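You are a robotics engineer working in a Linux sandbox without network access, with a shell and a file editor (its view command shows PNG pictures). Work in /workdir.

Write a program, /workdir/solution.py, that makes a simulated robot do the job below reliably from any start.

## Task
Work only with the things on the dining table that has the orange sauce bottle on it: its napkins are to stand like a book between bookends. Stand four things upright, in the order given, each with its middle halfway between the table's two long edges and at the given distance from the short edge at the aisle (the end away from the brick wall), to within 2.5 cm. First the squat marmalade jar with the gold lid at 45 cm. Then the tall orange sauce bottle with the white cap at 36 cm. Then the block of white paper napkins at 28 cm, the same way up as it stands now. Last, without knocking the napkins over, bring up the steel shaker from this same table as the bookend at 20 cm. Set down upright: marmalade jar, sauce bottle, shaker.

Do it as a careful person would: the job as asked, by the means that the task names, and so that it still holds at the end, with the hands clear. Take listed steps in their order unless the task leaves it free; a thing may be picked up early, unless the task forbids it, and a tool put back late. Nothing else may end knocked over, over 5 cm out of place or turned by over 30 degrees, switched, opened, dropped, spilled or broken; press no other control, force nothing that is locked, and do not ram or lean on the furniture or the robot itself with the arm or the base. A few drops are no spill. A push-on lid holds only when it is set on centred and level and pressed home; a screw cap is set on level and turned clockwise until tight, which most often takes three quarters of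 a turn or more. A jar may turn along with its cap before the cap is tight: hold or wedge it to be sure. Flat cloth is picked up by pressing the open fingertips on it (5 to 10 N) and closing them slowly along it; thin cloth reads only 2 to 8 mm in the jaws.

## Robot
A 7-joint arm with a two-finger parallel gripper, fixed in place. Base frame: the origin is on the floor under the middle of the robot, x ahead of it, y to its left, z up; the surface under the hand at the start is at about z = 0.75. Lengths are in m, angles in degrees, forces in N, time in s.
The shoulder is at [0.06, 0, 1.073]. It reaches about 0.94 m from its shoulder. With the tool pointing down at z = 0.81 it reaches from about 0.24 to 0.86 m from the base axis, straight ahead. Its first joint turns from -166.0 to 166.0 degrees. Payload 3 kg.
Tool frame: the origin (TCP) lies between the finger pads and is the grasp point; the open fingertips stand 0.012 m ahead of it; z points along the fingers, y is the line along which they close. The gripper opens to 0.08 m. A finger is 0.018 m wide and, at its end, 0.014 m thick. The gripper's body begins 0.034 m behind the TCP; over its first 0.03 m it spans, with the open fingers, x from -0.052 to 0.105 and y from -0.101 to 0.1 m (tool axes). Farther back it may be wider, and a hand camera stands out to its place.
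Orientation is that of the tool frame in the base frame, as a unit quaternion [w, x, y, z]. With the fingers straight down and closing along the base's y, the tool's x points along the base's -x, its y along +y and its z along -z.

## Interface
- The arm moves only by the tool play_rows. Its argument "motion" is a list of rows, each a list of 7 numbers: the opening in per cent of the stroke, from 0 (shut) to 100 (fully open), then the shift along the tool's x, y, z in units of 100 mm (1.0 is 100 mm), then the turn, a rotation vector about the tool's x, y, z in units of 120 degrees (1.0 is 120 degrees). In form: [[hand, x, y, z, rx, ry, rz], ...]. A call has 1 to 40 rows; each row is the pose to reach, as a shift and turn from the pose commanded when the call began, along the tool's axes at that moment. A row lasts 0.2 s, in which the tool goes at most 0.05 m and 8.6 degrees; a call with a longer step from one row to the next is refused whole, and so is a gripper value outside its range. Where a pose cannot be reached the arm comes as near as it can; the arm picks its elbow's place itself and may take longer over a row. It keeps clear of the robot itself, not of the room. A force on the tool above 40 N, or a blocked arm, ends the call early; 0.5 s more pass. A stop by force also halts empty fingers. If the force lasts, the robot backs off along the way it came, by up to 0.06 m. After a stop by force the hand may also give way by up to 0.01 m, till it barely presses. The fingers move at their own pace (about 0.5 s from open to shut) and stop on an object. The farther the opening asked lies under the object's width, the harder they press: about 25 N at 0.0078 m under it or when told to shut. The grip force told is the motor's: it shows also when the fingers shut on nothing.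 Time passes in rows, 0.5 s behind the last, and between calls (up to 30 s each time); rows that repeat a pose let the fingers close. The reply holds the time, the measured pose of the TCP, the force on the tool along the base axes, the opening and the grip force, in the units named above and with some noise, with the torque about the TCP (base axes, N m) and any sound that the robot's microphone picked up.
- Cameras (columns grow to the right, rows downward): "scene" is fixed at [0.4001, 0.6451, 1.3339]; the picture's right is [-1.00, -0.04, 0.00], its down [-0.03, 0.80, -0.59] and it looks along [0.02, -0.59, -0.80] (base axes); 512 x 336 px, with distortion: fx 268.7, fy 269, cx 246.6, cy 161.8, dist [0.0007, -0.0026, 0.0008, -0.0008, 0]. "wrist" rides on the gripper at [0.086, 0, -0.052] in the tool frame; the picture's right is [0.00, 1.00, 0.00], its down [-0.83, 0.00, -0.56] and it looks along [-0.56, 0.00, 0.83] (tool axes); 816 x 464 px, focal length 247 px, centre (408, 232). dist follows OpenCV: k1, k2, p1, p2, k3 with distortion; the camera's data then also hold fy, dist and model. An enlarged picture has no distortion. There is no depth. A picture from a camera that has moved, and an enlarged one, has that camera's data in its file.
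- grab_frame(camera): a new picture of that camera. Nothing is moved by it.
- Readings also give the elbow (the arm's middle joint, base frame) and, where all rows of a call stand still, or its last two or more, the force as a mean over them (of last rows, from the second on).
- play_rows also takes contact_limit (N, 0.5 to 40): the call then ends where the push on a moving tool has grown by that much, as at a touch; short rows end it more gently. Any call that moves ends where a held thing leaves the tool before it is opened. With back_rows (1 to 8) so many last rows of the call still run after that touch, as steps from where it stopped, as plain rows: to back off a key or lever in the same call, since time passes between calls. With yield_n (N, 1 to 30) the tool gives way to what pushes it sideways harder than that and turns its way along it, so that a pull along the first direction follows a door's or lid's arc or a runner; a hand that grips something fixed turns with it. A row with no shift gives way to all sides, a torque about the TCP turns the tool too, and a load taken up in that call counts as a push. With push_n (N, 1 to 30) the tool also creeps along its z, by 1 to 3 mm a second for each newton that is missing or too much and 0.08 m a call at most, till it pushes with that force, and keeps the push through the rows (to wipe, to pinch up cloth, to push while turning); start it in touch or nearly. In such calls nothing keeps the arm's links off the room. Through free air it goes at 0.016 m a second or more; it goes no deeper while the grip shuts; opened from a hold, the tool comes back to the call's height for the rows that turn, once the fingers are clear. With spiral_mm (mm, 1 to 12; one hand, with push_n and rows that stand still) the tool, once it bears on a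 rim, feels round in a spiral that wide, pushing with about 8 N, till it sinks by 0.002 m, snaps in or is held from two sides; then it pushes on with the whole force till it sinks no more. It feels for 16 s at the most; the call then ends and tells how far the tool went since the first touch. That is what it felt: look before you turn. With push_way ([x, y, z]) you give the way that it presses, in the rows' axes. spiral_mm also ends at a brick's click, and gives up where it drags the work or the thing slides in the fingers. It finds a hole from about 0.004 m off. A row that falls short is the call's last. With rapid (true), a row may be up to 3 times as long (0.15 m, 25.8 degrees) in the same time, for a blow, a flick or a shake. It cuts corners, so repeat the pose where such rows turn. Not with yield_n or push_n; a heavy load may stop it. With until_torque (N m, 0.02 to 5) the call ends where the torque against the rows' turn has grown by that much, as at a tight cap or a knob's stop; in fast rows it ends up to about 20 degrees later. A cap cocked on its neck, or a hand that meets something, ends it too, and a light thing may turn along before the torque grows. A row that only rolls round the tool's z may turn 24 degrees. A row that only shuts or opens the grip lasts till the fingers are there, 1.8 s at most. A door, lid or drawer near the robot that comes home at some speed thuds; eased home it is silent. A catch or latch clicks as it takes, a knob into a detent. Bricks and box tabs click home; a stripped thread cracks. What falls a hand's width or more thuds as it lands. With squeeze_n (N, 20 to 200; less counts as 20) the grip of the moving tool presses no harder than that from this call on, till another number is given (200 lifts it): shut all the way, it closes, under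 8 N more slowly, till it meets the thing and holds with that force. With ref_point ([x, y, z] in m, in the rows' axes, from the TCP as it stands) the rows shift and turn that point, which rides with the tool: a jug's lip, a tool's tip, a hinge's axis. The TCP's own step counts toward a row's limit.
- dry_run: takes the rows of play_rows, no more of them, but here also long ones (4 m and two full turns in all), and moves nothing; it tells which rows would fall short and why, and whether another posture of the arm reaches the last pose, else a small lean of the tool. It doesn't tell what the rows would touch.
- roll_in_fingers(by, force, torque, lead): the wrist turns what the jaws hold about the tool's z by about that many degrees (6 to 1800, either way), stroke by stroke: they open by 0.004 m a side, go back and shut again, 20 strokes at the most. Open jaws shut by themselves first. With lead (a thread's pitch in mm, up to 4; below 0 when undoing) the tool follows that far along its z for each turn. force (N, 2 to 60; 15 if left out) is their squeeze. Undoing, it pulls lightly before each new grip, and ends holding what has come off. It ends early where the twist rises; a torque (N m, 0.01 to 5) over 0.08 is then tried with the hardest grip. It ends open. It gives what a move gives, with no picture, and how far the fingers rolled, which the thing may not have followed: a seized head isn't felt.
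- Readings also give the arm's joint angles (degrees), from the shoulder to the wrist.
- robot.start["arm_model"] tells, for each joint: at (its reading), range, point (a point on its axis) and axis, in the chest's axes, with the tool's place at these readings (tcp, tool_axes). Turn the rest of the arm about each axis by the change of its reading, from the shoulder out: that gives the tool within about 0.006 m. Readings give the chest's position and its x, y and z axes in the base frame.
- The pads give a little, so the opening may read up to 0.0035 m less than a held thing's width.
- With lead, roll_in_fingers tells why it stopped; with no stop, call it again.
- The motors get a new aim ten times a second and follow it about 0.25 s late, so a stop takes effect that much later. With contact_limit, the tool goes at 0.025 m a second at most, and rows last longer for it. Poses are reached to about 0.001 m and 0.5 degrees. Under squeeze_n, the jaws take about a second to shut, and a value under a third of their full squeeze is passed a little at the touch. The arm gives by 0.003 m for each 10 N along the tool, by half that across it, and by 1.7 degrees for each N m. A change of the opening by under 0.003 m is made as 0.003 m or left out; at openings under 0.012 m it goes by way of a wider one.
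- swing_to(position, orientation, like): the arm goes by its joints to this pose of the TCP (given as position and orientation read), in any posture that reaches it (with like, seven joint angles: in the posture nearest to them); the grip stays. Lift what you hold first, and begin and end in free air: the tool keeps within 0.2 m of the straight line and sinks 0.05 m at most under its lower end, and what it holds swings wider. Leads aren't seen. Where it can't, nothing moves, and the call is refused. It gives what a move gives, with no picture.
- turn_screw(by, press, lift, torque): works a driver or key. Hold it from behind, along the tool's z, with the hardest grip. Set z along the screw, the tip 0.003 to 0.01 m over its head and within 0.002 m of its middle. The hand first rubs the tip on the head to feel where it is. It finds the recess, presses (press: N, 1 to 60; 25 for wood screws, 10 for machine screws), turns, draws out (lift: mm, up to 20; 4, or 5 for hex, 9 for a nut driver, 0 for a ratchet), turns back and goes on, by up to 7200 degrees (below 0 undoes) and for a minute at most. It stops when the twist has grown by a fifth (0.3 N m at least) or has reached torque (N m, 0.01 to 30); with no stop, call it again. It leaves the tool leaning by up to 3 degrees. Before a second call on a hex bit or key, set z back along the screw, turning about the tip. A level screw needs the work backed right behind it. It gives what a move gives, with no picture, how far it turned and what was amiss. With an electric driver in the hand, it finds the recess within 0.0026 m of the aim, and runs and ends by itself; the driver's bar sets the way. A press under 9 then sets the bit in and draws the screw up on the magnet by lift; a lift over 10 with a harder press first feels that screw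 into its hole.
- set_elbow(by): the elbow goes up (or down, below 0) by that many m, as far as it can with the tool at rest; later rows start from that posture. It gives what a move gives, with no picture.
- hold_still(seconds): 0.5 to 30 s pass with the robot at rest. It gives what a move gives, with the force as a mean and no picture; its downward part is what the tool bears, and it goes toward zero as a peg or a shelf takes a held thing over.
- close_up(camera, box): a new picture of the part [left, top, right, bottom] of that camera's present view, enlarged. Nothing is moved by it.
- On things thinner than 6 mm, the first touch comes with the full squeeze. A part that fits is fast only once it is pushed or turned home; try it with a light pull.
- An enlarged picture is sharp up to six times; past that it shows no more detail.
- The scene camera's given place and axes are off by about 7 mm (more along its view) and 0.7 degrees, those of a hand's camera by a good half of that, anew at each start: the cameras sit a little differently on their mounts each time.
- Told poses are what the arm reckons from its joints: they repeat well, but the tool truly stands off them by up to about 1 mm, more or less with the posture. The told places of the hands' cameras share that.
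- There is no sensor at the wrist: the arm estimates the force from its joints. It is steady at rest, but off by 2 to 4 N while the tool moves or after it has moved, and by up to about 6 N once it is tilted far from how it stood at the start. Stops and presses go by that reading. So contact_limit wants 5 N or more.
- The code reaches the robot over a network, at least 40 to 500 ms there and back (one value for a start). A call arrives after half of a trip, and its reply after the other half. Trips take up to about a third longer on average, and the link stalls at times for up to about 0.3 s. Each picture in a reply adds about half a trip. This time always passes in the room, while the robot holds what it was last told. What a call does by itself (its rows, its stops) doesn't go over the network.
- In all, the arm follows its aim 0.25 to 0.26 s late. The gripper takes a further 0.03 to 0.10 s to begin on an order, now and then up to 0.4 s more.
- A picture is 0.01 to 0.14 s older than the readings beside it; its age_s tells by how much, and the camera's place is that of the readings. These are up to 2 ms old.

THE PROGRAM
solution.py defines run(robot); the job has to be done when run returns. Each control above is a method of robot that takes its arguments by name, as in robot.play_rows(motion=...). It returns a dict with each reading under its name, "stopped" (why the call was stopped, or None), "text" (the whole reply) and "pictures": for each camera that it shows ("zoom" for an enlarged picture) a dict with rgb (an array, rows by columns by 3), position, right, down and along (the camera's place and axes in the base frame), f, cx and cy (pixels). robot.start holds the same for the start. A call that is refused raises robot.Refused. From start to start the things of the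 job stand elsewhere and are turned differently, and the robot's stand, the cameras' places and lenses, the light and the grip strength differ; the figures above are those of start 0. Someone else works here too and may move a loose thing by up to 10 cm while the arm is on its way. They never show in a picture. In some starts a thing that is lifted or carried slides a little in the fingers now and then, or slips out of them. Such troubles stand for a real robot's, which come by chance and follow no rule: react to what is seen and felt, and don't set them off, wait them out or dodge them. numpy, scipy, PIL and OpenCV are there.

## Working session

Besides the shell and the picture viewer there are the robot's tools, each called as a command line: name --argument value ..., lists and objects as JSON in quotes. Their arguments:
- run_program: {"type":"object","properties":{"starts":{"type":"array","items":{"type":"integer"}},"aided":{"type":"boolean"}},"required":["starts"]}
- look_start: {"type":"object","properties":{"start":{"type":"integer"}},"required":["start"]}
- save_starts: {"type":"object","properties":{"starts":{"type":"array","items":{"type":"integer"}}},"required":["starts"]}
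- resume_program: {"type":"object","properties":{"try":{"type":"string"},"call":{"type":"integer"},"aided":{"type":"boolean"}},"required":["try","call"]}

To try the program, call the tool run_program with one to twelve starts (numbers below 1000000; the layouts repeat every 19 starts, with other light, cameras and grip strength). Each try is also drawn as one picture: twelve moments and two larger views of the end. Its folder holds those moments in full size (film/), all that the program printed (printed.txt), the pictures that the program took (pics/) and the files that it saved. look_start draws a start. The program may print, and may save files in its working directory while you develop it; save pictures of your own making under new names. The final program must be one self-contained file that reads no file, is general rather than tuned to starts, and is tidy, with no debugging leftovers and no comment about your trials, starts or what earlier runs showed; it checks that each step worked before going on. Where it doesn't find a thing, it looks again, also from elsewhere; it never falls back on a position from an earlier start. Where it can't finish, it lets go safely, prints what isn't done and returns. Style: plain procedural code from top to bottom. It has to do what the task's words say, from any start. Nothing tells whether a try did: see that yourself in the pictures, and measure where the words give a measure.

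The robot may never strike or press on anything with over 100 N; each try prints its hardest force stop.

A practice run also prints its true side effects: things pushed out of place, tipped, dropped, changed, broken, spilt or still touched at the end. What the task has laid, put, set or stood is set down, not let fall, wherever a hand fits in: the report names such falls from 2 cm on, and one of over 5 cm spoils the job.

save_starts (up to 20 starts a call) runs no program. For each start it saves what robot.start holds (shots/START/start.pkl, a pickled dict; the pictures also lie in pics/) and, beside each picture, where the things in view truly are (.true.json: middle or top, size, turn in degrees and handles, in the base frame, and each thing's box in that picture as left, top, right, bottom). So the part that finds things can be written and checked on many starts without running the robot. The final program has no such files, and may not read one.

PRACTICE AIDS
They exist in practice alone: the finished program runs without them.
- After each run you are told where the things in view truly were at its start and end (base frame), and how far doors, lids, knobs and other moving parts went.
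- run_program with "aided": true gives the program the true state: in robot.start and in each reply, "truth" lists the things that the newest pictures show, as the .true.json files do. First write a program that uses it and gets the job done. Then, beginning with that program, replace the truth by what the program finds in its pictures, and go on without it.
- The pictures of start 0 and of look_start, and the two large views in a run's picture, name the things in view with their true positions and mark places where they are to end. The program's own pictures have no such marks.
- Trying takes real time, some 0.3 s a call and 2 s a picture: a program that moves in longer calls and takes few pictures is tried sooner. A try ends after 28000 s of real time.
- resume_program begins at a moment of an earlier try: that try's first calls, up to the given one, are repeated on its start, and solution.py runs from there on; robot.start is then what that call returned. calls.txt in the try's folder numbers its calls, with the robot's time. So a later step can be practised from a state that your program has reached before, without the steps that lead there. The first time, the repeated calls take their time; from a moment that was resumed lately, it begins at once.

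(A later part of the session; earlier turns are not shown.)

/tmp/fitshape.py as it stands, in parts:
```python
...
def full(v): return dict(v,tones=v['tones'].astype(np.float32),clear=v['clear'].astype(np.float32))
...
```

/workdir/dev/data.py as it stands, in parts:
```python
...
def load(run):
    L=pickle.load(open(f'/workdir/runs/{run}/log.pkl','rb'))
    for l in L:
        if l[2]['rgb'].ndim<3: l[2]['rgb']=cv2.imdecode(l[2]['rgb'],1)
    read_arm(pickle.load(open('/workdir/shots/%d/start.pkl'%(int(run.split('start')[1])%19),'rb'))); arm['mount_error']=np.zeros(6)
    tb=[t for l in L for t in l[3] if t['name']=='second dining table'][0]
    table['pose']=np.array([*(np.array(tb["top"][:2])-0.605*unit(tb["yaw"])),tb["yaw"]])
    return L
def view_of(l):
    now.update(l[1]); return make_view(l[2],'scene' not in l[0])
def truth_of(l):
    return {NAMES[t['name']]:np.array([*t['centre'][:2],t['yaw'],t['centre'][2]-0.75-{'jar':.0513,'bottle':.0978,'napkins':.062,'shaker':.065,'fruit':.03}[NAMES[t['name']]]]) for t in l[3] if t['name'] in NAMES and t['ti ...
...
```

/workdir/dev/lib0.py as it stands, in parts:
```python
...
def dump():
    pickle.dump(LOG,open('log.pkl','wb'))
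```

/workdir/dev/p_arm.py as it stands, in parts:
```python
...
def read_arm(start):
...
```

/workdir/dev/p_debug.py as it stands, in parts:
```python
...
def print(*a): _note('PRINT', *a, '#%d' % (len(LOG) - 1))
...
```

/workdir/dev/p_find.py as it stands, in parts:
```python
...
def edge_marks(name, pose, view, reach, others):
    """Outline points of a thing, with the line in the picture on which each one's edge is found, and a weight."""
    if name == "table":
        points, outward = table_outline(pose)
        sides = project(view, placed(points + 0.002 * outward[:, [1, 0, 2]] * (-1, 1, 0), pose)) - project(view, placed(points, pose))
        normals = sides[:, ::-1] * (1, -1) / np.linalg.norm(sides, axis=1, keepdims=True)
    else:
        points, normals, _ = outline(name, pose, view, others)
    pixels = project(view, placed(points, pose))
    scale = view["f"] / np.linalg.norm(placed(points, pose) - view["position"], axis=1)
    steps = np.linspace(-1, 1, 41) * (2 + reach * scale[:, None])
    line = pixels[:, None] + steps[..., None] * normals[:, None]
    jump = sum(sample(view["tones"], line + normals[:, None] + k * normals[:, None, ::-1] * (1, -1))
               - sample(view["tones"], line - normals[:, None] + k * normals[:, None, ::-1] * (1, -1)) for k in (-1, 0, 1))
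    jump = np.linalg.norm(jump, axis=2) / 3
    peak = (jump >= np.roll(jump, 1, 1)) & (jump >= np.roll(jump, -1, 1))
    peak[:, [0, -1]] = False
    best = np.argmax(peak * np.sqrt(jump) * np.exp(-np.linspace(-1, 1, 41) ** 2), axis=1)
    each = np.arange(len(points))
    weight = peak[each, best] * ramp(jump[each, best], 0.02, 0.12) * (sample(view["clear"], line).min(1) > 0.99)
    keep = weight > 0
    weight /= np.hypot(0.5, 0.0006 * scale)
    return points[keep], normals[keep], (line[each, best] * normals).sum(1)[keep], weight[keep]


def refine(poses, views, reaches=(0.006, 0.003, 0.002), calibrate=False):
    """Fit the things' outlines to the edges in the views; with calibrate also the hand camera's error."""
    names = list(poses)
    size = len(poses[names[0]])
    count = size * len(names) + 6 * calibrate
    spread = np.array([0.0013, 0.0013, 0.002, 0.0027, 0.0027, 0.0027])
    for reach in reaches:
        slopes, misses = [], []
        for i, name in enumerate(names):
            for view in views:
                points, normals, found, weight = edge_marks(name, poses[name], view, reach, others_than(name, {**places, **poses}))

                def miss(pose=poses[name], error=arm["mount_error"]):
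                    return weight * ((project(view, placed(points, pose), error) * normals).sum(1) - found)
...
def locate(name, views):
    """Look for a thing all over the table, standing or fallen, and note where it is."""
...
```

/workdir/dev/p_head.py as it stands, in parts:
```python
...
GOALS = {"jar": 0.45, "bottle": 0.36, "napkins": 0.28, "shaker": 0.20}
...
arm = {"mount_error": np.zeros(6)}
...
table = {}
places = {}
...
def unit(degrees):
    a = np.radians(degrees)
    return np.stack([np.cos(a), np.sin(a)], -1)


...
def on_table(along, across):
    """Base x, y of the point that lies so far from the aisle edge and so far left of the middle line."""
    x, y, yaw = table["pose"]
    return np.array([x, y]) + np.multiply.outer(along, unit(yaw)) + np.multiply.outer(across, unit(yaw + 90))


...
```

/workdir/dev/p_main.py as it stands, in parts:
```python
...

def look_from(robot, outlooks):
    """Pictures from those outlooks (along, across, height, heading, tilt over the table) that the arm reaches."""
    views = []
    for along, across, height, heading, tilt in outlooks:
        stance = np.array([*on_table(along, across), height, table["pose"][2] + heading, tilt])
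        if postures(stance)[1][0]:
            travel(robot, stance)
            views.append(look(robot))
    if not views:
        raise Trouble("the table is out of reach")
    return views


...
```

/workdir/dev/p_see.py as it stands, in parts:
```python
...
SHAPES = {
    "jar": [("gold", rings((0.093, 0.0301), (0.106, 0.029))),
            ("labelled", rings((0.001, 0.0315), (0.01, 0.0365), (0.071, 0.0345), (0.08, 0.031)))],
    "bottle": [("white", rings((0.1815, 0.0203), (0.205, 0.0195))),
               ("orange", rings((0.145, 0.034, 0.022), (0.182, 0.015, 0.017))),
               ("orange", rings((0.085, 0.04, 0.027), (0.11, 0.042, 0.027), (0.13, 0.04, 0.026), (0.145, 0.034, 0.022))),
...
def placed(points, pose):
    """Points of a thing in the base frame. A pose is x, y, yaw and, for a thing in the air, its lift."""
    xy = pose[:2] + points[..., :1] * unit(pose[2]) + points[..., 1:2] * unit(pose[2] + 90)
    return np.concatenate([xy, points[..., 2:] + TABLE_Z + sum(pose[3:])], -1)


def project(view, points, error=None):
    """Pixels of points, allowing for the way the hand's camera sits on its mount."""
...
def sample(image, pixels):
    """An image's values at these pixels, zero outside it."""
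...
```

View /tmp/v.png

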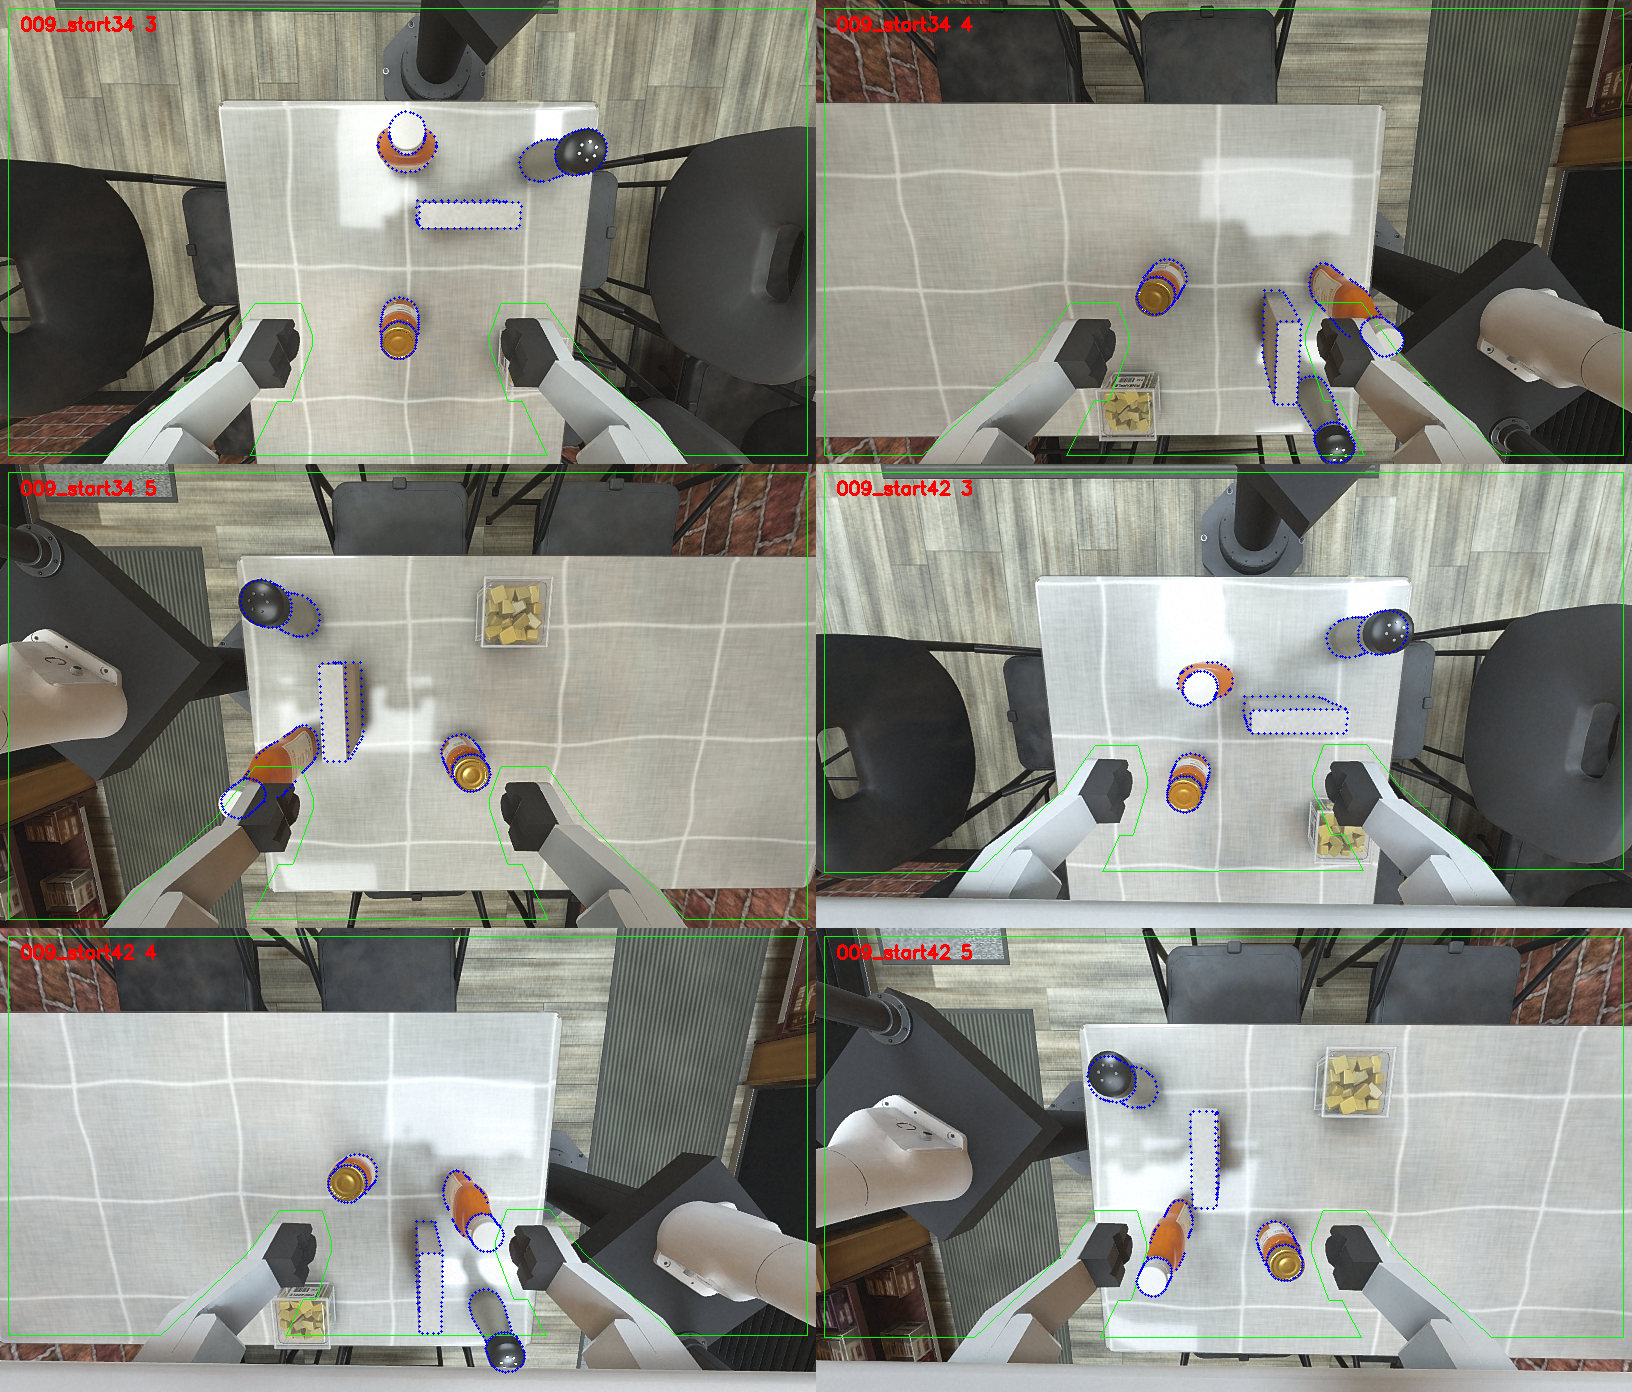

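```bash
cd /workdir && nproc && cat > /tmp/truemount.py <<'E'
exec(open('/workdir/dev/data.py').read())
from multiprocessing import Pool
from scipy.optimize import least_squares
def one(run):
    L=load(run); places.clear()
    idx=[i for i,l in enumerate(L) if i>=3 and ('look_from' in l[0] or 'observe' in l[0])][:30]
    V=[(view_of(L[i]),{n:p[:3] for n,p in truth_of(L[i]).items() if n in SHAPES and abs(p[3])<0.004}) for i in idx]
    for reach in (0.012,0.008,0.005,0.003,0.002):
        M=[(v,placed(e[0],p),*e[1:]) for v,T in V for n,p in T.items() for e in [edge_marks(n,p,v,reach,{o:q for o,q in T.items() if o!=n})]]
        f=lambda x:np.concatenate([w*((project(v,P,x*1e-3)*nr).sum(1)-fd) for v,P,nr,fd,w in M])
        r=least_squares(f,arm['mount_error']*1e3,loss='cauchy',f_scale=1.0,diff_step=None); arm['mount_error']=r.x*1e-3
    return run,r.x
runs=sorted(os.path.basename(os.path.dirname(d)) for d in glob.glob('/workdir/runs/00[789]_start*/log.pkl'))
cv2.setNumThreads(1)
R=dict(Pool(4).map(one,runs)); pickle.dump(R,open('/tmp/mount.pkl','wb'))
import re
for run in runs:
    out=open(f'/workdir/runs/{run}/out.txt').read()
    print(run,R[run].round(1),np.array(re.search(r'mount \[(.*)\]',out)[1].split(),float))
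print(np.array(list(R.values())).std(0),np.array(list(R.values())).mean(0))
E
OMP_NUM_THREADS=1 OPENBLAS_NUM_THREADS=1 python /tmp/truemount.py
```

```text
2
007_start2 [ 1.9  0.4  5.4 -2.5 -1.3 -2.7] [ 0.9  0.6  7.6 -3.4  0.6 -2.2]
007_start23 [ 0.7 -0.  -1.  -2.2  0.6  4.4] [ 0.  -0.1  1.7 -3.5  1.1 -1. ]
007_start35 [-1.8 -0.4  3.3  2.8  2.4  8.4] [-2.2 -0.9  4.6  0.8  1.2  2.5]
007_start6 [ 0.4 -0.9  4.6  3.1 -5.2 -3.8] [-0.5 -1.2  5.8  0.5 -2.6  1.1]
008_start19 [-4.3 -1.2  7.5  2.6 -2.7  0.4] [-4.6 -1.6  7.9  1.  -2.6  1.6]
008_start20 [ 2.6  1.5  6.2 -4.4  5.9 -1.9] [ 2.3  0.6  7.4 -6.5  6.  -1.9]
008_start22 [-0.8 -5.  -3.5 -2.6  2.9  7.8] [-1.8 -4.7 -1.9 -2.4  4.   2.8]
008_start24 [ 0.6  2.1  4.2 -0.1 -3.3  4.1] [-0.6  2.8  6.   0.6 -1.7 -0.5]
008_start26 [ 2.5  1.2  6.9 -5.1  2.3  5.3] [ 1.   1.7  9.  -5.6  4.1 -0.2]
008_start27 [ 3.4 -3.3  2.  -8.4  3.2  1.8] [ 2.5 -2.1  5.1 -6.7  5.2 -2.5]
008_start28 [-2.8 -2.6  1.8 -0.5  3.8 -8.4] [-1.3 -2.1  3.3 -0.2  1.2 -1.2]
008_start29 [-3.4  1.2  4.3  2.7 -2.  -6.1] [-2.8  1.2  5.8  1.1 -3.4 -2.5]
008_start30 [-0.8  1.3  3.4  6.4 -3.3  2.2] [-0.7  1.1  6.2  4.8 -4.2  0.1]
008_start31 [ 3.3  1.4 -2.8 -7.5 -1.8  4.8] [ 1.6  1.8 -1.5 -7.9  0.  -2.1]
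008_start32 [-2.4  0.5  3.9 -0.4  5.4  1.3] [-2.1  0.4  5.3 -1.4  5.2  1.2]
008_start33 [ 0.7 -0.9  3.4  1.6 -1.3 -4.2] [ 0.8 -0.7  5.9  0.7 -0.9 -0.3]
009_start21 [-1.4  5.2 -3.8  1.7  2.4 -3. ] [-0.7  3.8 -2.4 -1.7  0.7  0.1]
009_start25 [-2.1 -0.2 -6.1 -1.9  6.2  1.7] [-1.6  0.1 -5.1 -2.2  5.1  3.4]
009_start34 [-1.9  0.2 -4.9 -8.5 -7.   1.7] [-1.8  1.7 -2.7 -2.  -3.4  2.5]
009_start36 [ 1.6 -2.3 -4.1 -2.3 -0.4  2.1] [ 1.1 -1.7 -2.9 -1.3  0.2 -0.7]
009_start37 [ 1.7 -0.1 -2.2  0.   2.7 -0.5] [ 1.1 -0.   0.7 -0.6  4.  -2.3]
009_start38 [ 3.9  0.7 -3.6  9.  -1.6 -4.7] [ 3.4 -0.3 -0.8  6.3  1.  -3.8]
009_start39 [ 1.8  0.1  2.   4.  -6.4  0.5] [ 0.3  0.8  3.8  4.5 -3.5 -1.5]
009_start40 [ 0.4  3.7 -3.7 -0.9 -0.9  1.9] [-0.6  3.4 -0.9 -3.2 -0.5 -0.4]
009_start41 [  1.7  -2.5 -10.8   5.5  -2.7   3.1] [ 0.8 -1.9 -9.3  6.2 -1.1 -0.5]
009_start42 [ 1.6 -4.7 -1.7  6.9  8.5  7.8] [ 2.6 -3.5  4.1  4.   1.7 -2.3]
009_start43 [ 1.  -3.5 -5.1 -4.7 -6.   6. ] [-1.1 -1.1 -1.4 -2.2 -3.3 -1.9]
009_start44 [ 2.3 -6.1 -3.6 -1.6  0.3  7.1] [ 1.5 -5.3 -1.5 -0.7  1.6  3. ]
[2.1576 2.5139 4.5979 4.4162 3.9415 4.3723] [ 0.3791 -0.514   0.0763 -0.2503  0.0332  1.3266]
```

```bash
cd /workdir && cat > /tmp/t17.py <<'E'
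exec(open('/workdir/dev/data.py').read())
R=pickle.load(open('/tmp/mount.pkl','rb'))
rows=[]
for run in sys.argv[1:]:
    L=load(run); arm['mount_error']=R[run]*1e-3
    for i in (3,4,5):
        v=view_of(L[i])
        u,w=np.meshgrid(np.arange(-0.04,0.04,0.001),np.arange(-0.38,0.38,0.001),indexing='ij')
        P=np.dstack([on_table(u,w),np.full(u.shape,0.75)])
        im=sample(v['rgb'],project(v,P))[:,:,::-1].copy()
        im[40,::20]=(0,0,255); im[40,1::20]=(0,0,255)
        rows.append(np.vstack([im,np.zeros((3,im.shape[1],3),np.uint8)]))
cv2.imwrite('/tmp/v.png',cv2.resize(np.vstack(rows),None,fx=1.6,fy=1.6))
E
python /tmp/t17.py 009_start34 009_start42 008_start19
```

```text
(no output)
```

View /tmp/v.png

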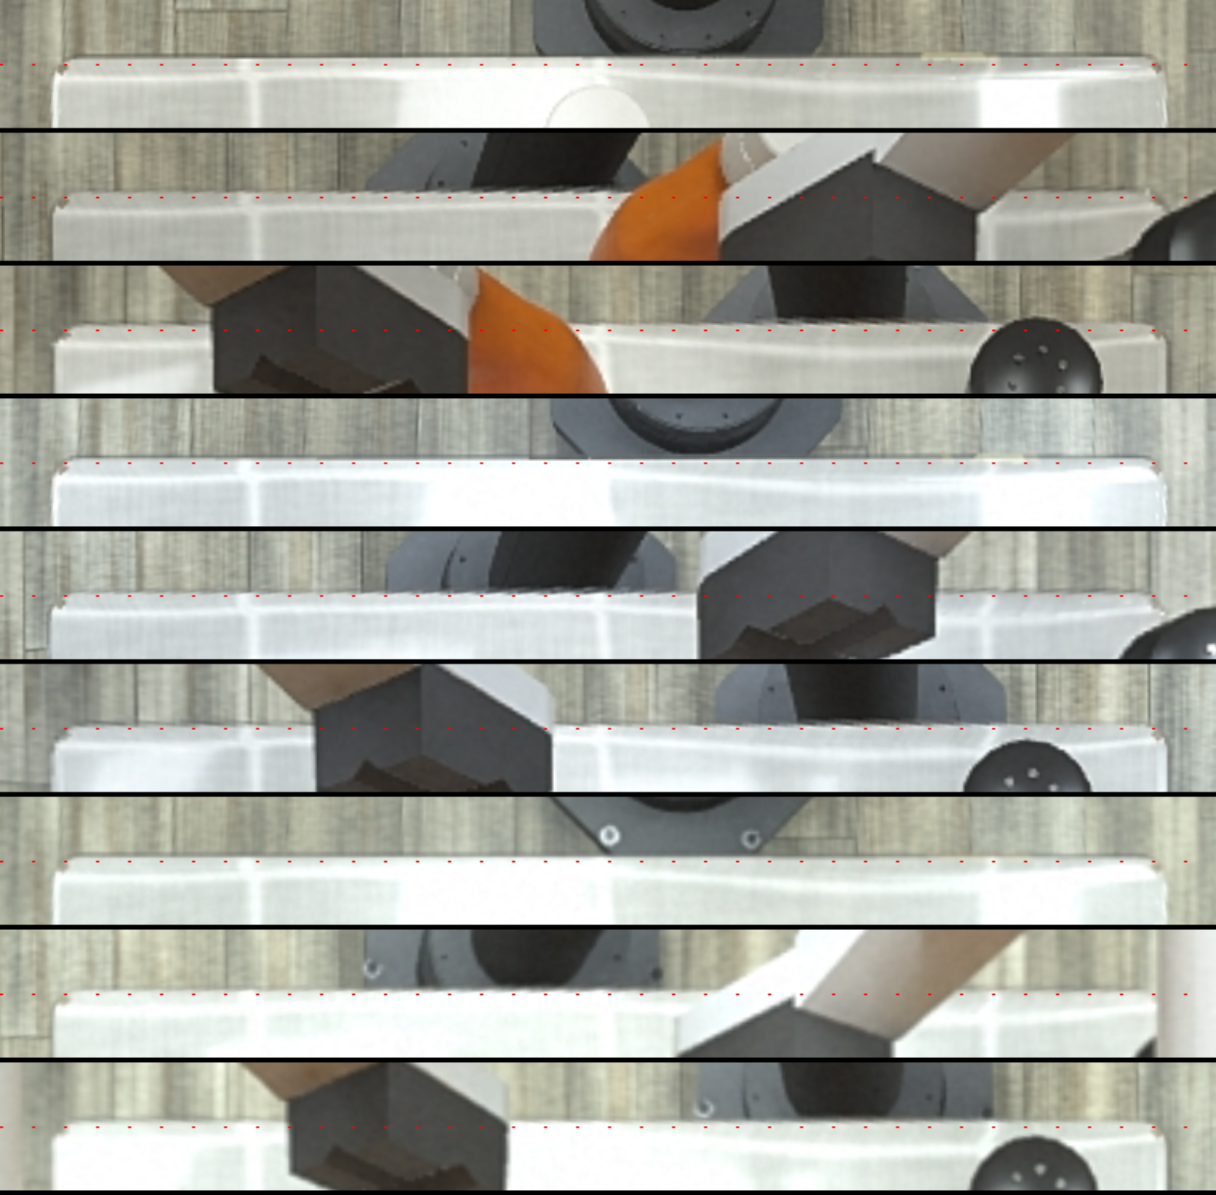

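```bash
cd /workdir && cat > /tmp/cache1.py <<'E'
exec(open('/workdir/dev/data.py').read())
from multiprocessing import Pool
import re
def one(run):
    L=load(run); places.clear(); true_table=table['pose'].copy()
    out=open(f'/workdir/runs/{run}/out.txt').read()
    t0=np.array(re.search(r'table \d+ \[(.*)\]',out)[1].split(),float); table['pose']=t0
    idx=[i for i in (3,4,5) if 'look_from' in L[i][0]]
    views=[view_of(L[i]) for i in idx]
    table["pose"] = refine({"table": table["pose"]}, views, (0.03, 0.015, 0.008))["table"]
    for n in GOALS: locate(n,views)
    T={}
    for i in idx: T.update(truth_of(L[i]))
    return run,dict(t0=t0,true_table=true_table,places=dict(places),truth=T,logs=[L[i] for i in idx])
runs=sorted(os.path.basename(os.path.dirname(d)) for d in glob.glob('/workdir/runs/00[789]_start*/log.pkl'))
cv2.setNumThreads(1)
pickle.dump(dict(Pool(2).map(one,runs)),open('/tmp/cache1.pkl','wb'))
E
time OMP_NUM_THREADS=1 OPENBLAS_NUM_THREADS=1 python /tmp/cache1.py
cat > /tmp/t18.py <<'E'
exec(open('/workdir/dev/data.py').read())
C=pickle.load(open('/tmp/cache1.pkl','rb')); R=pickle.load(open('/tmp/mount.pkl','rb'))
read_arm(pickle.load(open('/workdir/shots/0/start.pkl','rb')))
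def variant(label,subs,joint,verbose=False):
    s=src
    for a,b in subs:
        assert a in s,a
        s=s.replace(a,b)
    g={}; exec(s,g); g['read_arm'](pickle.load(open('/workdir/shots/0/start.pkl','rb')))
    rows=[]
    for run,c in C.items():
        g['arm']['mount_error']=np.zeros(6); g['table'].clear(); g['table']['pose']=c['t0']; g['places'].clear()
        views=[]
        for l in c['logs']:
            g['now'].update(l[1]); views.append(g['make_view'](l[2],True))
        joint(g,views,c)
        tt=c['true_table']; Rm=np.array([unit(tt[2]),unit(tt[2]+90)])
        goal=g['on_table'](0.32,0); e=1000*(Rm@(goal-tt[:2])-(0.32,0))
        pe=[1000*np.linalg.norm(g['places'][n][:2]-c['truth'][n][:2]) for n in GOALS]
        rows.append([*e,g['table']['pose'][2]-tt[2],max(pe),*(1000*g['arm']['mount_error']-R[run])])
        if verbose: print(run,np.round(rows[-1],1))
    rows=np.array(rows); print(label); print('  mean',rows.mean(0).round(1),'\n  std ',rows.std(0).round(1),'\n  max ',np.abs(rows-rows.mean(0)*(np.arange(10)!=3)).max(0).round(1),flush=True)
def old(g,views,c):
    t=g['table']; refine=g['refine']
    t["pose"] = refine({"table": t["pose"]}, views, (0.03, 0.015, 0.008))["table"]
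    g['places'].update(c['places'])
    g['places'].update(refine(g['places'], views, (0.005, 0.003, 0.003, 0.002), calibrate=True))
    t.update(pose=refine({"table": t["pose"]}, views, (0.008, 0.008))["table"])
def mk(r1,r2,cal1=False):
  def joint(g,views,c):
    t=g['table']; refine=g['refine']
    t["pose"] = refine({"table": t["pose"]}, views, r1,calibrate=cal1)["table"]
    g['places'].update(c['places'])
    fit=refine({**g['places'],"table":t['pose']}, views, r2, calibrate=True)
    t['pose']=fit.pop('table'); g['places'].update(fit)
  return joint
POW=('np.sqrt(jump)','jump ** (2 if name == "table" else 0.5)')
SPR=('[0.0013, 0.0013, 0.002, 0.0027, 0.0027, 0.0027]','[0.0022, 0.0022, 0.004, 0.004, 0.004, 0.004]')
if __name__=='__main__':
    variant('old',[],old)
    variant('pow',[POW],old)
    variant('pow joint',[POW],mk((0.03,0.015,0.008),(0.008,0.005,0.003,0.002)))
    variant('pow joint spr',[POW,SPR],mk((0.03,0.015,0.008),(0.008,0.005,0.003,0.002)))
    variant('pow joint spr cal1',[POW,SPR],mk((0.03,0.015,0.008),(0.008,0.005,0.003,0.002),True),True)
E
time python /tmp/t18.py
```

```text
real	2m53.660s
user	5m0.724s
sys	0m2.029s
Traceback (most recent call last):
  File "/tmp/t18.py", line 40, in <module>
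    variant('old',[],old)
    ~~~~~~~^^^^^^^^^^^^^^
  File "/tmp/t18.py", line 19, in variant
    pe=[1000*np.linalg.norm(g['places'][n][:2]-c['truth'][n][:2]) for n in GOALS]
                            ~~~~~~~~~~~^^^
KeyError: 'napkins'

real	0m2.097s
user	0m2.108s
sys	0m0.156s
```

```bash
cd /workdir && python - <<'E'
import pickle,re
C=pickle.load(open('/tmp/cache1.pkl','rb'))
for r,c in C.items():
    out=open(f'/workdir/runs/{r}/out.txt').read().split('MOVE')[0]
    print(r,list(c['places']),len(c['logs']),re.findall(r'search (\w+) ([\d.]+)',out))
E
sed -i "s/for n in GOALS\]$/for n in GOALS if n in g['places']]/" /tmp/t18.py; time python /tmp/t18.py
```

```text
007_start2 ['jar', 'bottle', 'napkins', 'shaker'] 3 [('jar', '0.88'), ('bottle', '0.80'), ('napkins', '0.82'), ('shaker', '0.87')]
007_start23 ['jar', 'bottle', 'napkins', 'shaker'] 3 [('jar', '0.87'), ('bottle', '0.84'), ('napkins', '0.81'), ('shaker', '0.90')]
007_start35 ['jar', 'bottle', 'napkins', 'shaker'] 3 [('jar', '0.84'), ('bottle', '0.79'), ('napkins', '0.80'), ('shaker', '0.88')]
007_start6 ['jar', 'bottle', 'napkins', 'shaker'] 3 [('jar', '0.90'), ('bottle', '0.82'), ('napkins', '0.86'), ('shaker', '0.83')]
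008_start19 ['jar', 'bottle', 'shaker'] 3 [('jar', '0.77'), ('bottle', '0.63'), ('napkins', '0.55'), ('shaker', '0.69'), ('napkins', '0.55'), ('napkins', '0.60')]
008_start20 ['jar', 'bottle', 'napkins', 'shaker'] 3 [('jar', '0.80'), ('bottle', '0.73'), ('napkins', '0.69'), ('shaker', '0.76')]
008_start22 ['jar', 'bottle', 'napkins', 'shaker'] 3 [('jar', '0.86'), ('bottle', '0.83'), ('napkins', '0.83'), ('shaker', '0.88')]
008_start24 ['jar', 'bottle', 'napkins', 'shaker'] 3 [('jar', '0.86'), ('bottle', '0.83'), ('napkins', '0.84'), ('shaker', '0.91')]
008_start26 ['jar', 'bottle', 'napkins', 'shaker'] 3 [('jar', '0.84'), ('bottle', '0.80'), ('napkins', '0.77'), ('shaker', '0.86')]
008_start27 ['jar', 'bottle', 'napkins', 'shaker'] 3 [('jar', '0.84'), ('bottle', '0.75'), ('napkins', '0.71'), ('shaker', '0.81')]
008_start28 ['jar', 'bottle', 'napkins', 'shaker'] 3 [('jar', '0.86'), ('bottle', '0.82'), ('napkins', '0.87'), ('shaker', '0.88')]
008_start29 ['jar', 'bottle', 'napkins', 'shaker'] 3 [('jar', '0.86'), ('bottle', '0.77'), ('napkins', '0.82'), ('shaker', '0.86')]
008_start30 ['jar', 'bottle', 'napkins', 'shaker'] 3 [('jar', '0.75'), ('bottle', '0.80'), ('napkins', '0.81'), ('shaker', '0.85')]
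008_start31 ['jar', 'bottle', 'napkins', 'shaker'] 3 [('jar', '0.83'), ('bottle', '0.72'), ('napkins', '0.76'), ('shaker', '0.78')]
008_start32 ['jar', 'bottle', 'napkins', 'shaker'] 3 [('jar', '0.89'), ('bottle', '0.83'), ('napkins', '0.81'), ('shaker', '0.91')]
008_start33 ['jar', 'bottle', 'napkins', 'shaker'] 3 [('jar', '0.89'), ('bottle', '0.81'), ('napkins', '0.83'), ('shaker', '0.87')]
009_start21 ['jar', 'bottle', 'napkins', 'shaker'] 3 [('jar', '0.83'), ('bottle', '0.72'), ('napkins', '0.81'), ('shaker', '0.83')]
009_start25 ['jar', 'bottle', 'napkins', 'shaker'] 3 [('jar', '0.89'), ('bottle', '0.85'), ('napkins', '0.89'), ('shaker', '0.88')]
009_start34 ['jar', 'bottle', 'napkins', 'shaker'] 3 [('jar', '0.80'), ('bottle', '0.68'), ('napkins', '0.71'), ('shaker', '0.74')]
009_start36 ['jar', 'bottle', 'napkins', 'shaker'] 3 [('jar', '0.89'), ('bottle', '0.82'), ('napkins', '0.86'), ('shaker', '0.91')]
009_start37 ['jar', 'bottle', 'napkins', 'shaker'] 3 [('jar', '0.87'), ('bottle', '0.84'), ('napkins', '0.86'), ('shaker', '0.89')]
009_start38 ['jar', 'bottle', 'napkins', 'shaker'] 3 [('jar', '0.86'), ('bottle', '0.75'), ('napkins', '0.71'), ('shaker', '0.81')]
009_start39 ['jar', 'bottle', 'napkins', 'shaker'] 3 [('jar', '0.86'), ('bottle', '0.88'), ('napkins', '0.87'), ('shaker', '0.87')]
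009_start40 ['jar', 'bottle', 'napkins', 'shaker'] 3 [('jar', '0.85'), ('bottle', '0.75'), ('napkins', '0.78'), ('shaker', '0.81')]
009_start41 ['jar', 'bottle', 'napkins', 'shaker'] 3 [('jar', '0.86'), ('bottle', '0.86'), ('napkins', '0.90'), ('shaker', '0.87')]
009_start42 ['jar', 'bottle', 'napkins', 'shaker'] 3 [('jar', '0.78'), ('bottle', '0.72'), ('napkins', '0.68'), ('shaker', '0.74')]
009_start43 ['jar', 'bottle', 'napkins', 'shaker'] 3 [('jar', '0.88'), ('bottle', '0.82'), ('napkins', '0.84'), ('shaker', '0.90')]
009_start44 ['jar', 'bottle', 'napkins', 'shaker'] 3 [('jar', '0.86'), ('bottle', '0.80'), ('napkins', '0.83'), ('shaker', '0.81')]
old
  mean [-5.  -0.2 -0.1  2.6 -0.4  0.3  2.1 -0.4  0.5 -1.6] 
  std  [1.2 2.7 0.2 1.4 0.9 0.8 1.  2.1 2.2 4.3] 
  max  [4.  8.7 0.5 8.3 1.9 2.1 3.6 8.3 7.4 9.7]
pow
  mean [-5.  -0.1 -0.1  2.6 -0.4  0.3  2.1 -0.4  0.5 -1.6] 
  std  [1.2 2.7 0.2 1.4 0.9 0.8 1.  2.1 2.2 4.3] 
  max  [4.  8.7 0.5 8.3 1.9 2.1 3.6 8.3 7.4 9.7]
pow joint
  mean [-2.6  0.3 -0.1  2.1 -0.  -0.8 -1.9 -0.9 -0.4 -1. ] 
  std  [1.  1.4 0.2 0.9 0.9 0.8 0.4 2.4 2.4 4.4] 
  max  [ 3.7  5.8  0.5  5.8  2.4  1.9  1.  10.  10.6 12.5]
pow joint spr
  mean [-2.6  0.3 -0.   2.2  0.1 -0.8 -1.9 -1.  -0.6 -0.5] 
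  std  [1.  1.4 0.3 1.  1.  0.9 0.4 2.6 2.5 5. ] 
  max  [ 3.7  5.7  0.6  6.2  2.9  2.2  1.1 11.5 10.6 15.2]
007_start2 [-2.6  0.3  0.1  1.1  0.4 -0.5 -1.9 -0.2 -0.9  1.2]
007_start23 [-2.2 -0.7 -0.3  2.5 -0.8 -1.4 -2.1 -1.4  0.7 -5.8]
007_start35 [-2.6  0.5 -0.1  1.8 -0.4 -1.  -1.4 -1.5 -0.5 -3. ]
007_start6 [-3.4  1.1  0.4  2.4  0.6 -0.8 -1.6 -2.6 -0.2  6.8]
008_start19 [-2.2  0.5  0.3  1.8  0.1  0.1 -1.5  0.7 -0.1  6. ]
008_start20 [-2.4  1.4  0.2  2.2  0.5 -2.2 -2.3 -3.4 -1.3  2.1]
008_start22 [-2.5  1.3  0.   1.8 -0.1 -0.8 -1.9 -0.4 -0.2 -0.5]
008_start24 [-2.7  0.4 -0.1  1.1  0.2  0.3 -1.8  1.6 -1.4 -1.9]
008_start26 [-2.9  0.4 -0.3  1.8 -1.  -0.9 -2.  -1.1  0.8 -4.9]
008_start27 [-1.7 -0.7 -0.1  3.1  0.1 -0.8 -2.1 -0.   0.2 -1.2]
008_start28 [-3.5  1.   0.3  2.2  1.7 -0.4 -2.1  0.1 -3.1  7. ]
008_start29 [-2.5  0.5 -0.1  0.8 -0.3 -0.3 -1.1 -0.6 -0.5 -1.1]
008_start30 [-2.1 -0.1  0.   1.5  0.6 -1.4 -1.8 -1.1 -1.2  0.2]
008_start31 [ -2.3  -0.4  -0.7   3.7  -2.7  -0.   -1.9   0.9   3.3 -10.8]
008_start32 [-2.9 -0.4 -0.   1.4  0.5 -0.6 -2.  -0.2 -0.2  0.4]
008_start33 [-2.8 -0.6  0.2  1.7  0.9 -0.9 -2.5 -0.5 -1.5  4.1]
009_start21 [-1.9 -0.3 -0.   2.  -0.5 -2.1 -1.9 -3.2  0.7  0.8]
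009_start25 [-2.9  0.5  0.3  1.9  1.3 -0.5 -1.7 -0.6 -1.5  6.3]
009_start34 [-3.5  0.9 -0.1  1.1 -0.3  0.1 -1.3  0.9  0.1 -2. ]
009_start36 [-2.9 -0.2 -0.   1.5  0.5 -0.3 -1.8  0.4 -1.1 -0.4]
009_start37 [-1.3 -0.3 -0.2  3.2 -0.6 -1.1 -2.5 -0.   0.5 -3.6]
009_start38 [-0.6 -2.4 -0.1  3.8 -1.  -2.5 -2.3 -3.5  3.9  1.3]
009_start39 [-1.2 -0.2 -0.1  1.9 -0.6 -0.9 -2.3 -0.8  1.1 -0.5]
009_start40 [-2.4  1.1  0.1  2.1 -0.1 -1.  -2.1 -1.2 -0.8  0.4]
009_start41 [-2.5  0.7  0.1  1.9  0.9 -0.3 -1.7  0.6 -1.3  2.1]
009_start42 [-0.9  0.1 -0.2  2.5 -0.5 -0.7 -2.3  0.4  0.1 -3.9]
009_start43 [-3.6 -0.9 -0.5  2.2 -1.3  1.1 -2.1  2.5  1.  -6.8]
009_start44 [-2.4 -0.9  0.1  2.   0.7 -1.  -1.9 -1.  -0.9  2.1]
pow joint spr cal1
  mean [-2.4  0.1 -0.   2.  -0.  -0.7 -1.9 -0.5 -0.2 -0.2] 
  std  [0.7 0.8 0.2 0.7 0.9 0.8 0.3 1.4 1.4 4.1] 
  max  [ 1.8  2.5  0.6  3.8  2.7  1.9  0.8  3.1  4.  10.6]
real	0m40.943s
user	0m39.435s
sys	0m1.691s
```

```bash
cd /workdir && python dev/summ.py 009 | cut -c1-150; python - <<'E'
import pickle,re,numpy as np
C=pickle.load(open('/tmp/cache1.pkl','rb'))
for r,c in C.items():
    out=open(f'/workdir/runs/{r}/out.txt').read()
    t=np.array(re.search(r'table \[(.*?)\] mount',out)[1].split(),float); tt=c['true_table']; a=np.radians(tt[2]); R=np.array([[np.cos(a),np.sin(a)],[-np.sin(a),np.cos(a)]])
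    print(r,(1000*R@(c['t0'][:2]-tt[:2])).round(),(1000*R@(t[:2]-tt[:2])).round(),(t[2]-tt[2]).round(2))
E
```

```text
21 L2 j +8 -4 t0/0 b +7 -4 t0/1 n +7 -6 t0/1 s +8 -3 t0/1  T250 M4 
25 L6 j +7 -0 t0/0 b+10 -0 t0/1 n +7 -0 t0/2 s +8 -0 t0/1  T333 M7 j:20/0 n:30/2 s:out
34 L15 j+19 -0 t0/1 b+20 +1 t0/0 n+17 +1 t0/0 s+20 +3 t0/1  T327 M8 j:-1/0 shift:s73 s:out
36 L17 j +7 -1 t0/1 b +9 -1 t0/0 n +6 -4 t0/0 s +8 -1 t0/1  T246 M4 
37 L18 j +7 -4 t0/0 b +7 -4 t0/1 n +8 -2 t0/1 s +8 -4 t0/0  T328 M6 j:out n:30/0
38 L0 j +9 -1 t0/1 b +6 -1 t0/0 n +8 -2 t0/0 s +8 -1 t0/1  T234 M4 
39 L1 j +7 -3 t0/1 b+10 -4 t0/0 n +9 -3 t0/1 s +8 -3 t0/1  T275 M4 
40 L2 j +8 -4 t0/1 b +7 -2 t0/1 n +6 -4 t0/0 s +7 -3 t0/0  T240 M4 
41 L3 j +6 +3 t0/0 b +6 +2 t0/1 n +9 -0 t0/0 s +7 +1 t0/0  T263 M5 shift:s88
42 L4 j +6+10 t0/1 b +6 +8 t0/1 n +3+13 t0/1 s +6 +6 t0/1  T406 M9 [the napkins is not where it was. #6] [the napkins is not where it was. #11] [the n
43 L5 j +4 +5 t0/1 b +7 +2 t0/0 n +5 +4 t0/0 s +8 +4 t0/1  T306 M4 
44 L6 j +6 -3 t0/1 b +9 -4 t0/0 n +7 -3 t0/0 s +8 -4 t0/0  T275 M4 
007_start2 [-9.  1.] [-5.  1.] 0.15
007_start23 [-10.  -0.] [-5. -2.] -0.4
007_start35 [22. -8.] [-4.  1.] -0.26
007_start6 [ -9. -11.] [-5. -1.] 0.41
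008_start19 [-10. -10.] [-4. -0.] -0.02
008_start20 [0. 1.] [-5. -1.] 0.01
008_start22 [-10.  11.] [-5.  4.] -0.18
008_start24 [-10.   0.] [-5.  0.] -0.1
008_start26 [-10.  -0.] [-6.  3.] -0.16
008_start27 [-0. 20.] [-5.  3.] -0.18
008_start28 [-10.  10.] [-6. -0.] 0.44
008_start29 [-10.  -0.] [-4. -1.] 0.12
008_start30 [-0. -0.] [-5. -2.] -0.21
008_start31 [ 0. -9.] [-5.  1.] -0.53
008_start32 [-0. -0.] [-5. -1.] 0.0
008_start33 [-0. -0.] [-6.  0.] 0.32
009_start21 [-9.  1.] [-4. -2.] 0.07
009_start25 [-10.  -0.] [-5. -1.] 0.03
009_start34 [ 20. -10.] [6. 1.] 0.0
009_start36 [ -0. -10.] [-5. -1.] -0.14
009_start37 [-0. -0.] [-5. -3.] -0.21
009_start38 [-9. 11.] [-4.  1.] -0.12
009_start39 [-9. -0.] [-4. -2.] -0.22
009_start40 [0. 1.] [-6. -1.] -0.06
009_start41 [10. 11.] [-5.  1.] -0.07
009_start42 [-10.  10.] [-8.  9.] -0.25
009_start43 [-20.   0.] [-7.  5.] -0.47
009_start44 [-10.  10.] [-5. -2.] -0.33
```

```bash
cd /workdir && cat > /tmp/t19.py <<'E'
__name__='x'
exec(open('/tmp/t18.py').read())
def stress(label,subs,r1):
    s=src
    for a,b in subs:
        assert a in s,a
        s=s.replace(a,b)
    g={}; exec(s,g); g['read_arm'](pickle.load(open('/workdir/shots/0/start.pkl','rb')))
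    rng=np.random.default_rng(0); rows=[]
    for run,c in C.items():
        g['arm']['mount_error']=np.zeros(6); g['table']['pose']=c['t0']; views=[]
        for l in c['logs']:
            g['now'].update(l[1]); views.append(g['make_view'](l[2],True))
        tt=c['true_table']; Rm=np.array([unit(tt[2]),unit(tt[2]+90)])
        for k in range(8):
            g['arm']['mount_error']=np.zeros(6)
            p=tt+np.array([*(rng.uniform(-0.035,0.035,2)@Rm),rng.uniform(-2,2)])
            for r,cal in r1: p=g['refine']({"table":p},views,r,calibrate=cal)["table"]
            g['table']['pose']=p
            rows.append([*(1000*(Rm@(g['on_table'](0.32,0)-tt[:2])-(0.32,0))),p[2]-tt[2],*(1000*g['arm']['mount_error']-R[run])])
    rows=np.array(rows); d=rows-np.median(rows,0)
    print(label,'bad',(np.abs(d[:,:2]).max(1)>6).sum(),'of',len(d),'\n  med',np.median(rows,0).round(1),'\n  std',rows.std(0).round(1),'\n  max',np.abs(d).max(0).round(1),flush=True)
stress('old',[],[((0.03,0.015,0.008),False)])
stress('pow cal',[POW,SPR],[((0.03,0.015,0.008),True)])
stress('pow cal wide',[POW,SPR],[((0.05,0.025,0.015,0.008),True)])
stress('pow wide then cal',[POW,SPR],[((0.05,0.03),False),((0.02,0.012,0.008),True)])
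P1=('np.sqrt(jump)','jump ** (1 if name == "table" else 0.5)')
stress('pow1 cal wide',[P1,SPR],[((0.05,0.025,0.015,0.008),True)])
E
time python /tmp/t19.py
```

```text
old bad 125 of 224 
  med [-2.9  0.4 -0.1 -0.7  0.1 -0.4  0.5  0.7 -1.7] 
  std [10.4 15.1  0.8  2.2  2.5  4.6  4.4  3.9  4.4] 
  max [32.5 51.4  3.6  5.   6.1 11.2  9.5  9.2 10.1]
pow cal bad 68 of 224 
  med [-2.3 -0.1 -0.   1.3 -0.3 -2.3  0.3 -2.  -0.9] 
  std [ 7.4 13.8  0.5  3.2  2.7  7.   4.   3.7  4.1] 
  max [33.7 52.2  3.6 18.6 13.3 29.5 19.7 15.  11.8]
pow cal wide bad 8 of 224 
  med [-2.3  0.2 -0.   1.5 -0.2 -2.3  0.3 -2.2 -0.6] 
  std [3.1 4.3 0.2 1.8 1.1 5.3 2.1 2.5 3.6] 
  max [22.8 36.1  0.5  5.5  2.8 39.6  7.1  7.3  9.6]
pow wide then cal bad 3 of 224 
  med [-2.3  0.3 -0.   1.4 -0.3 -2.3  0.3 -2.1 -0.6] 
  std [0.9 5.5 0.2 1.8 1.1 0.9 1.9 2.6 3.5] 
  max [ 5.4 52.3  0.5  5.3  2.9  8.1  5.   7.3  9.4]
pow1 cal wide bad 12 of 224 
  med [-2.4  0.2 -0.   1.5 -0.2 -2.3  0.4 -2.1 -0.6] 
  std [3.4 5.3 0.2 1.8 1.1 5.9 2.2 2.5 3.6] 
  max [23.  36.6  0.5  5.3  2.8 39.7  9.4  7.1  9.5]
real	0m43.654s
user	0m41.997s
sys	0m1.851s
```

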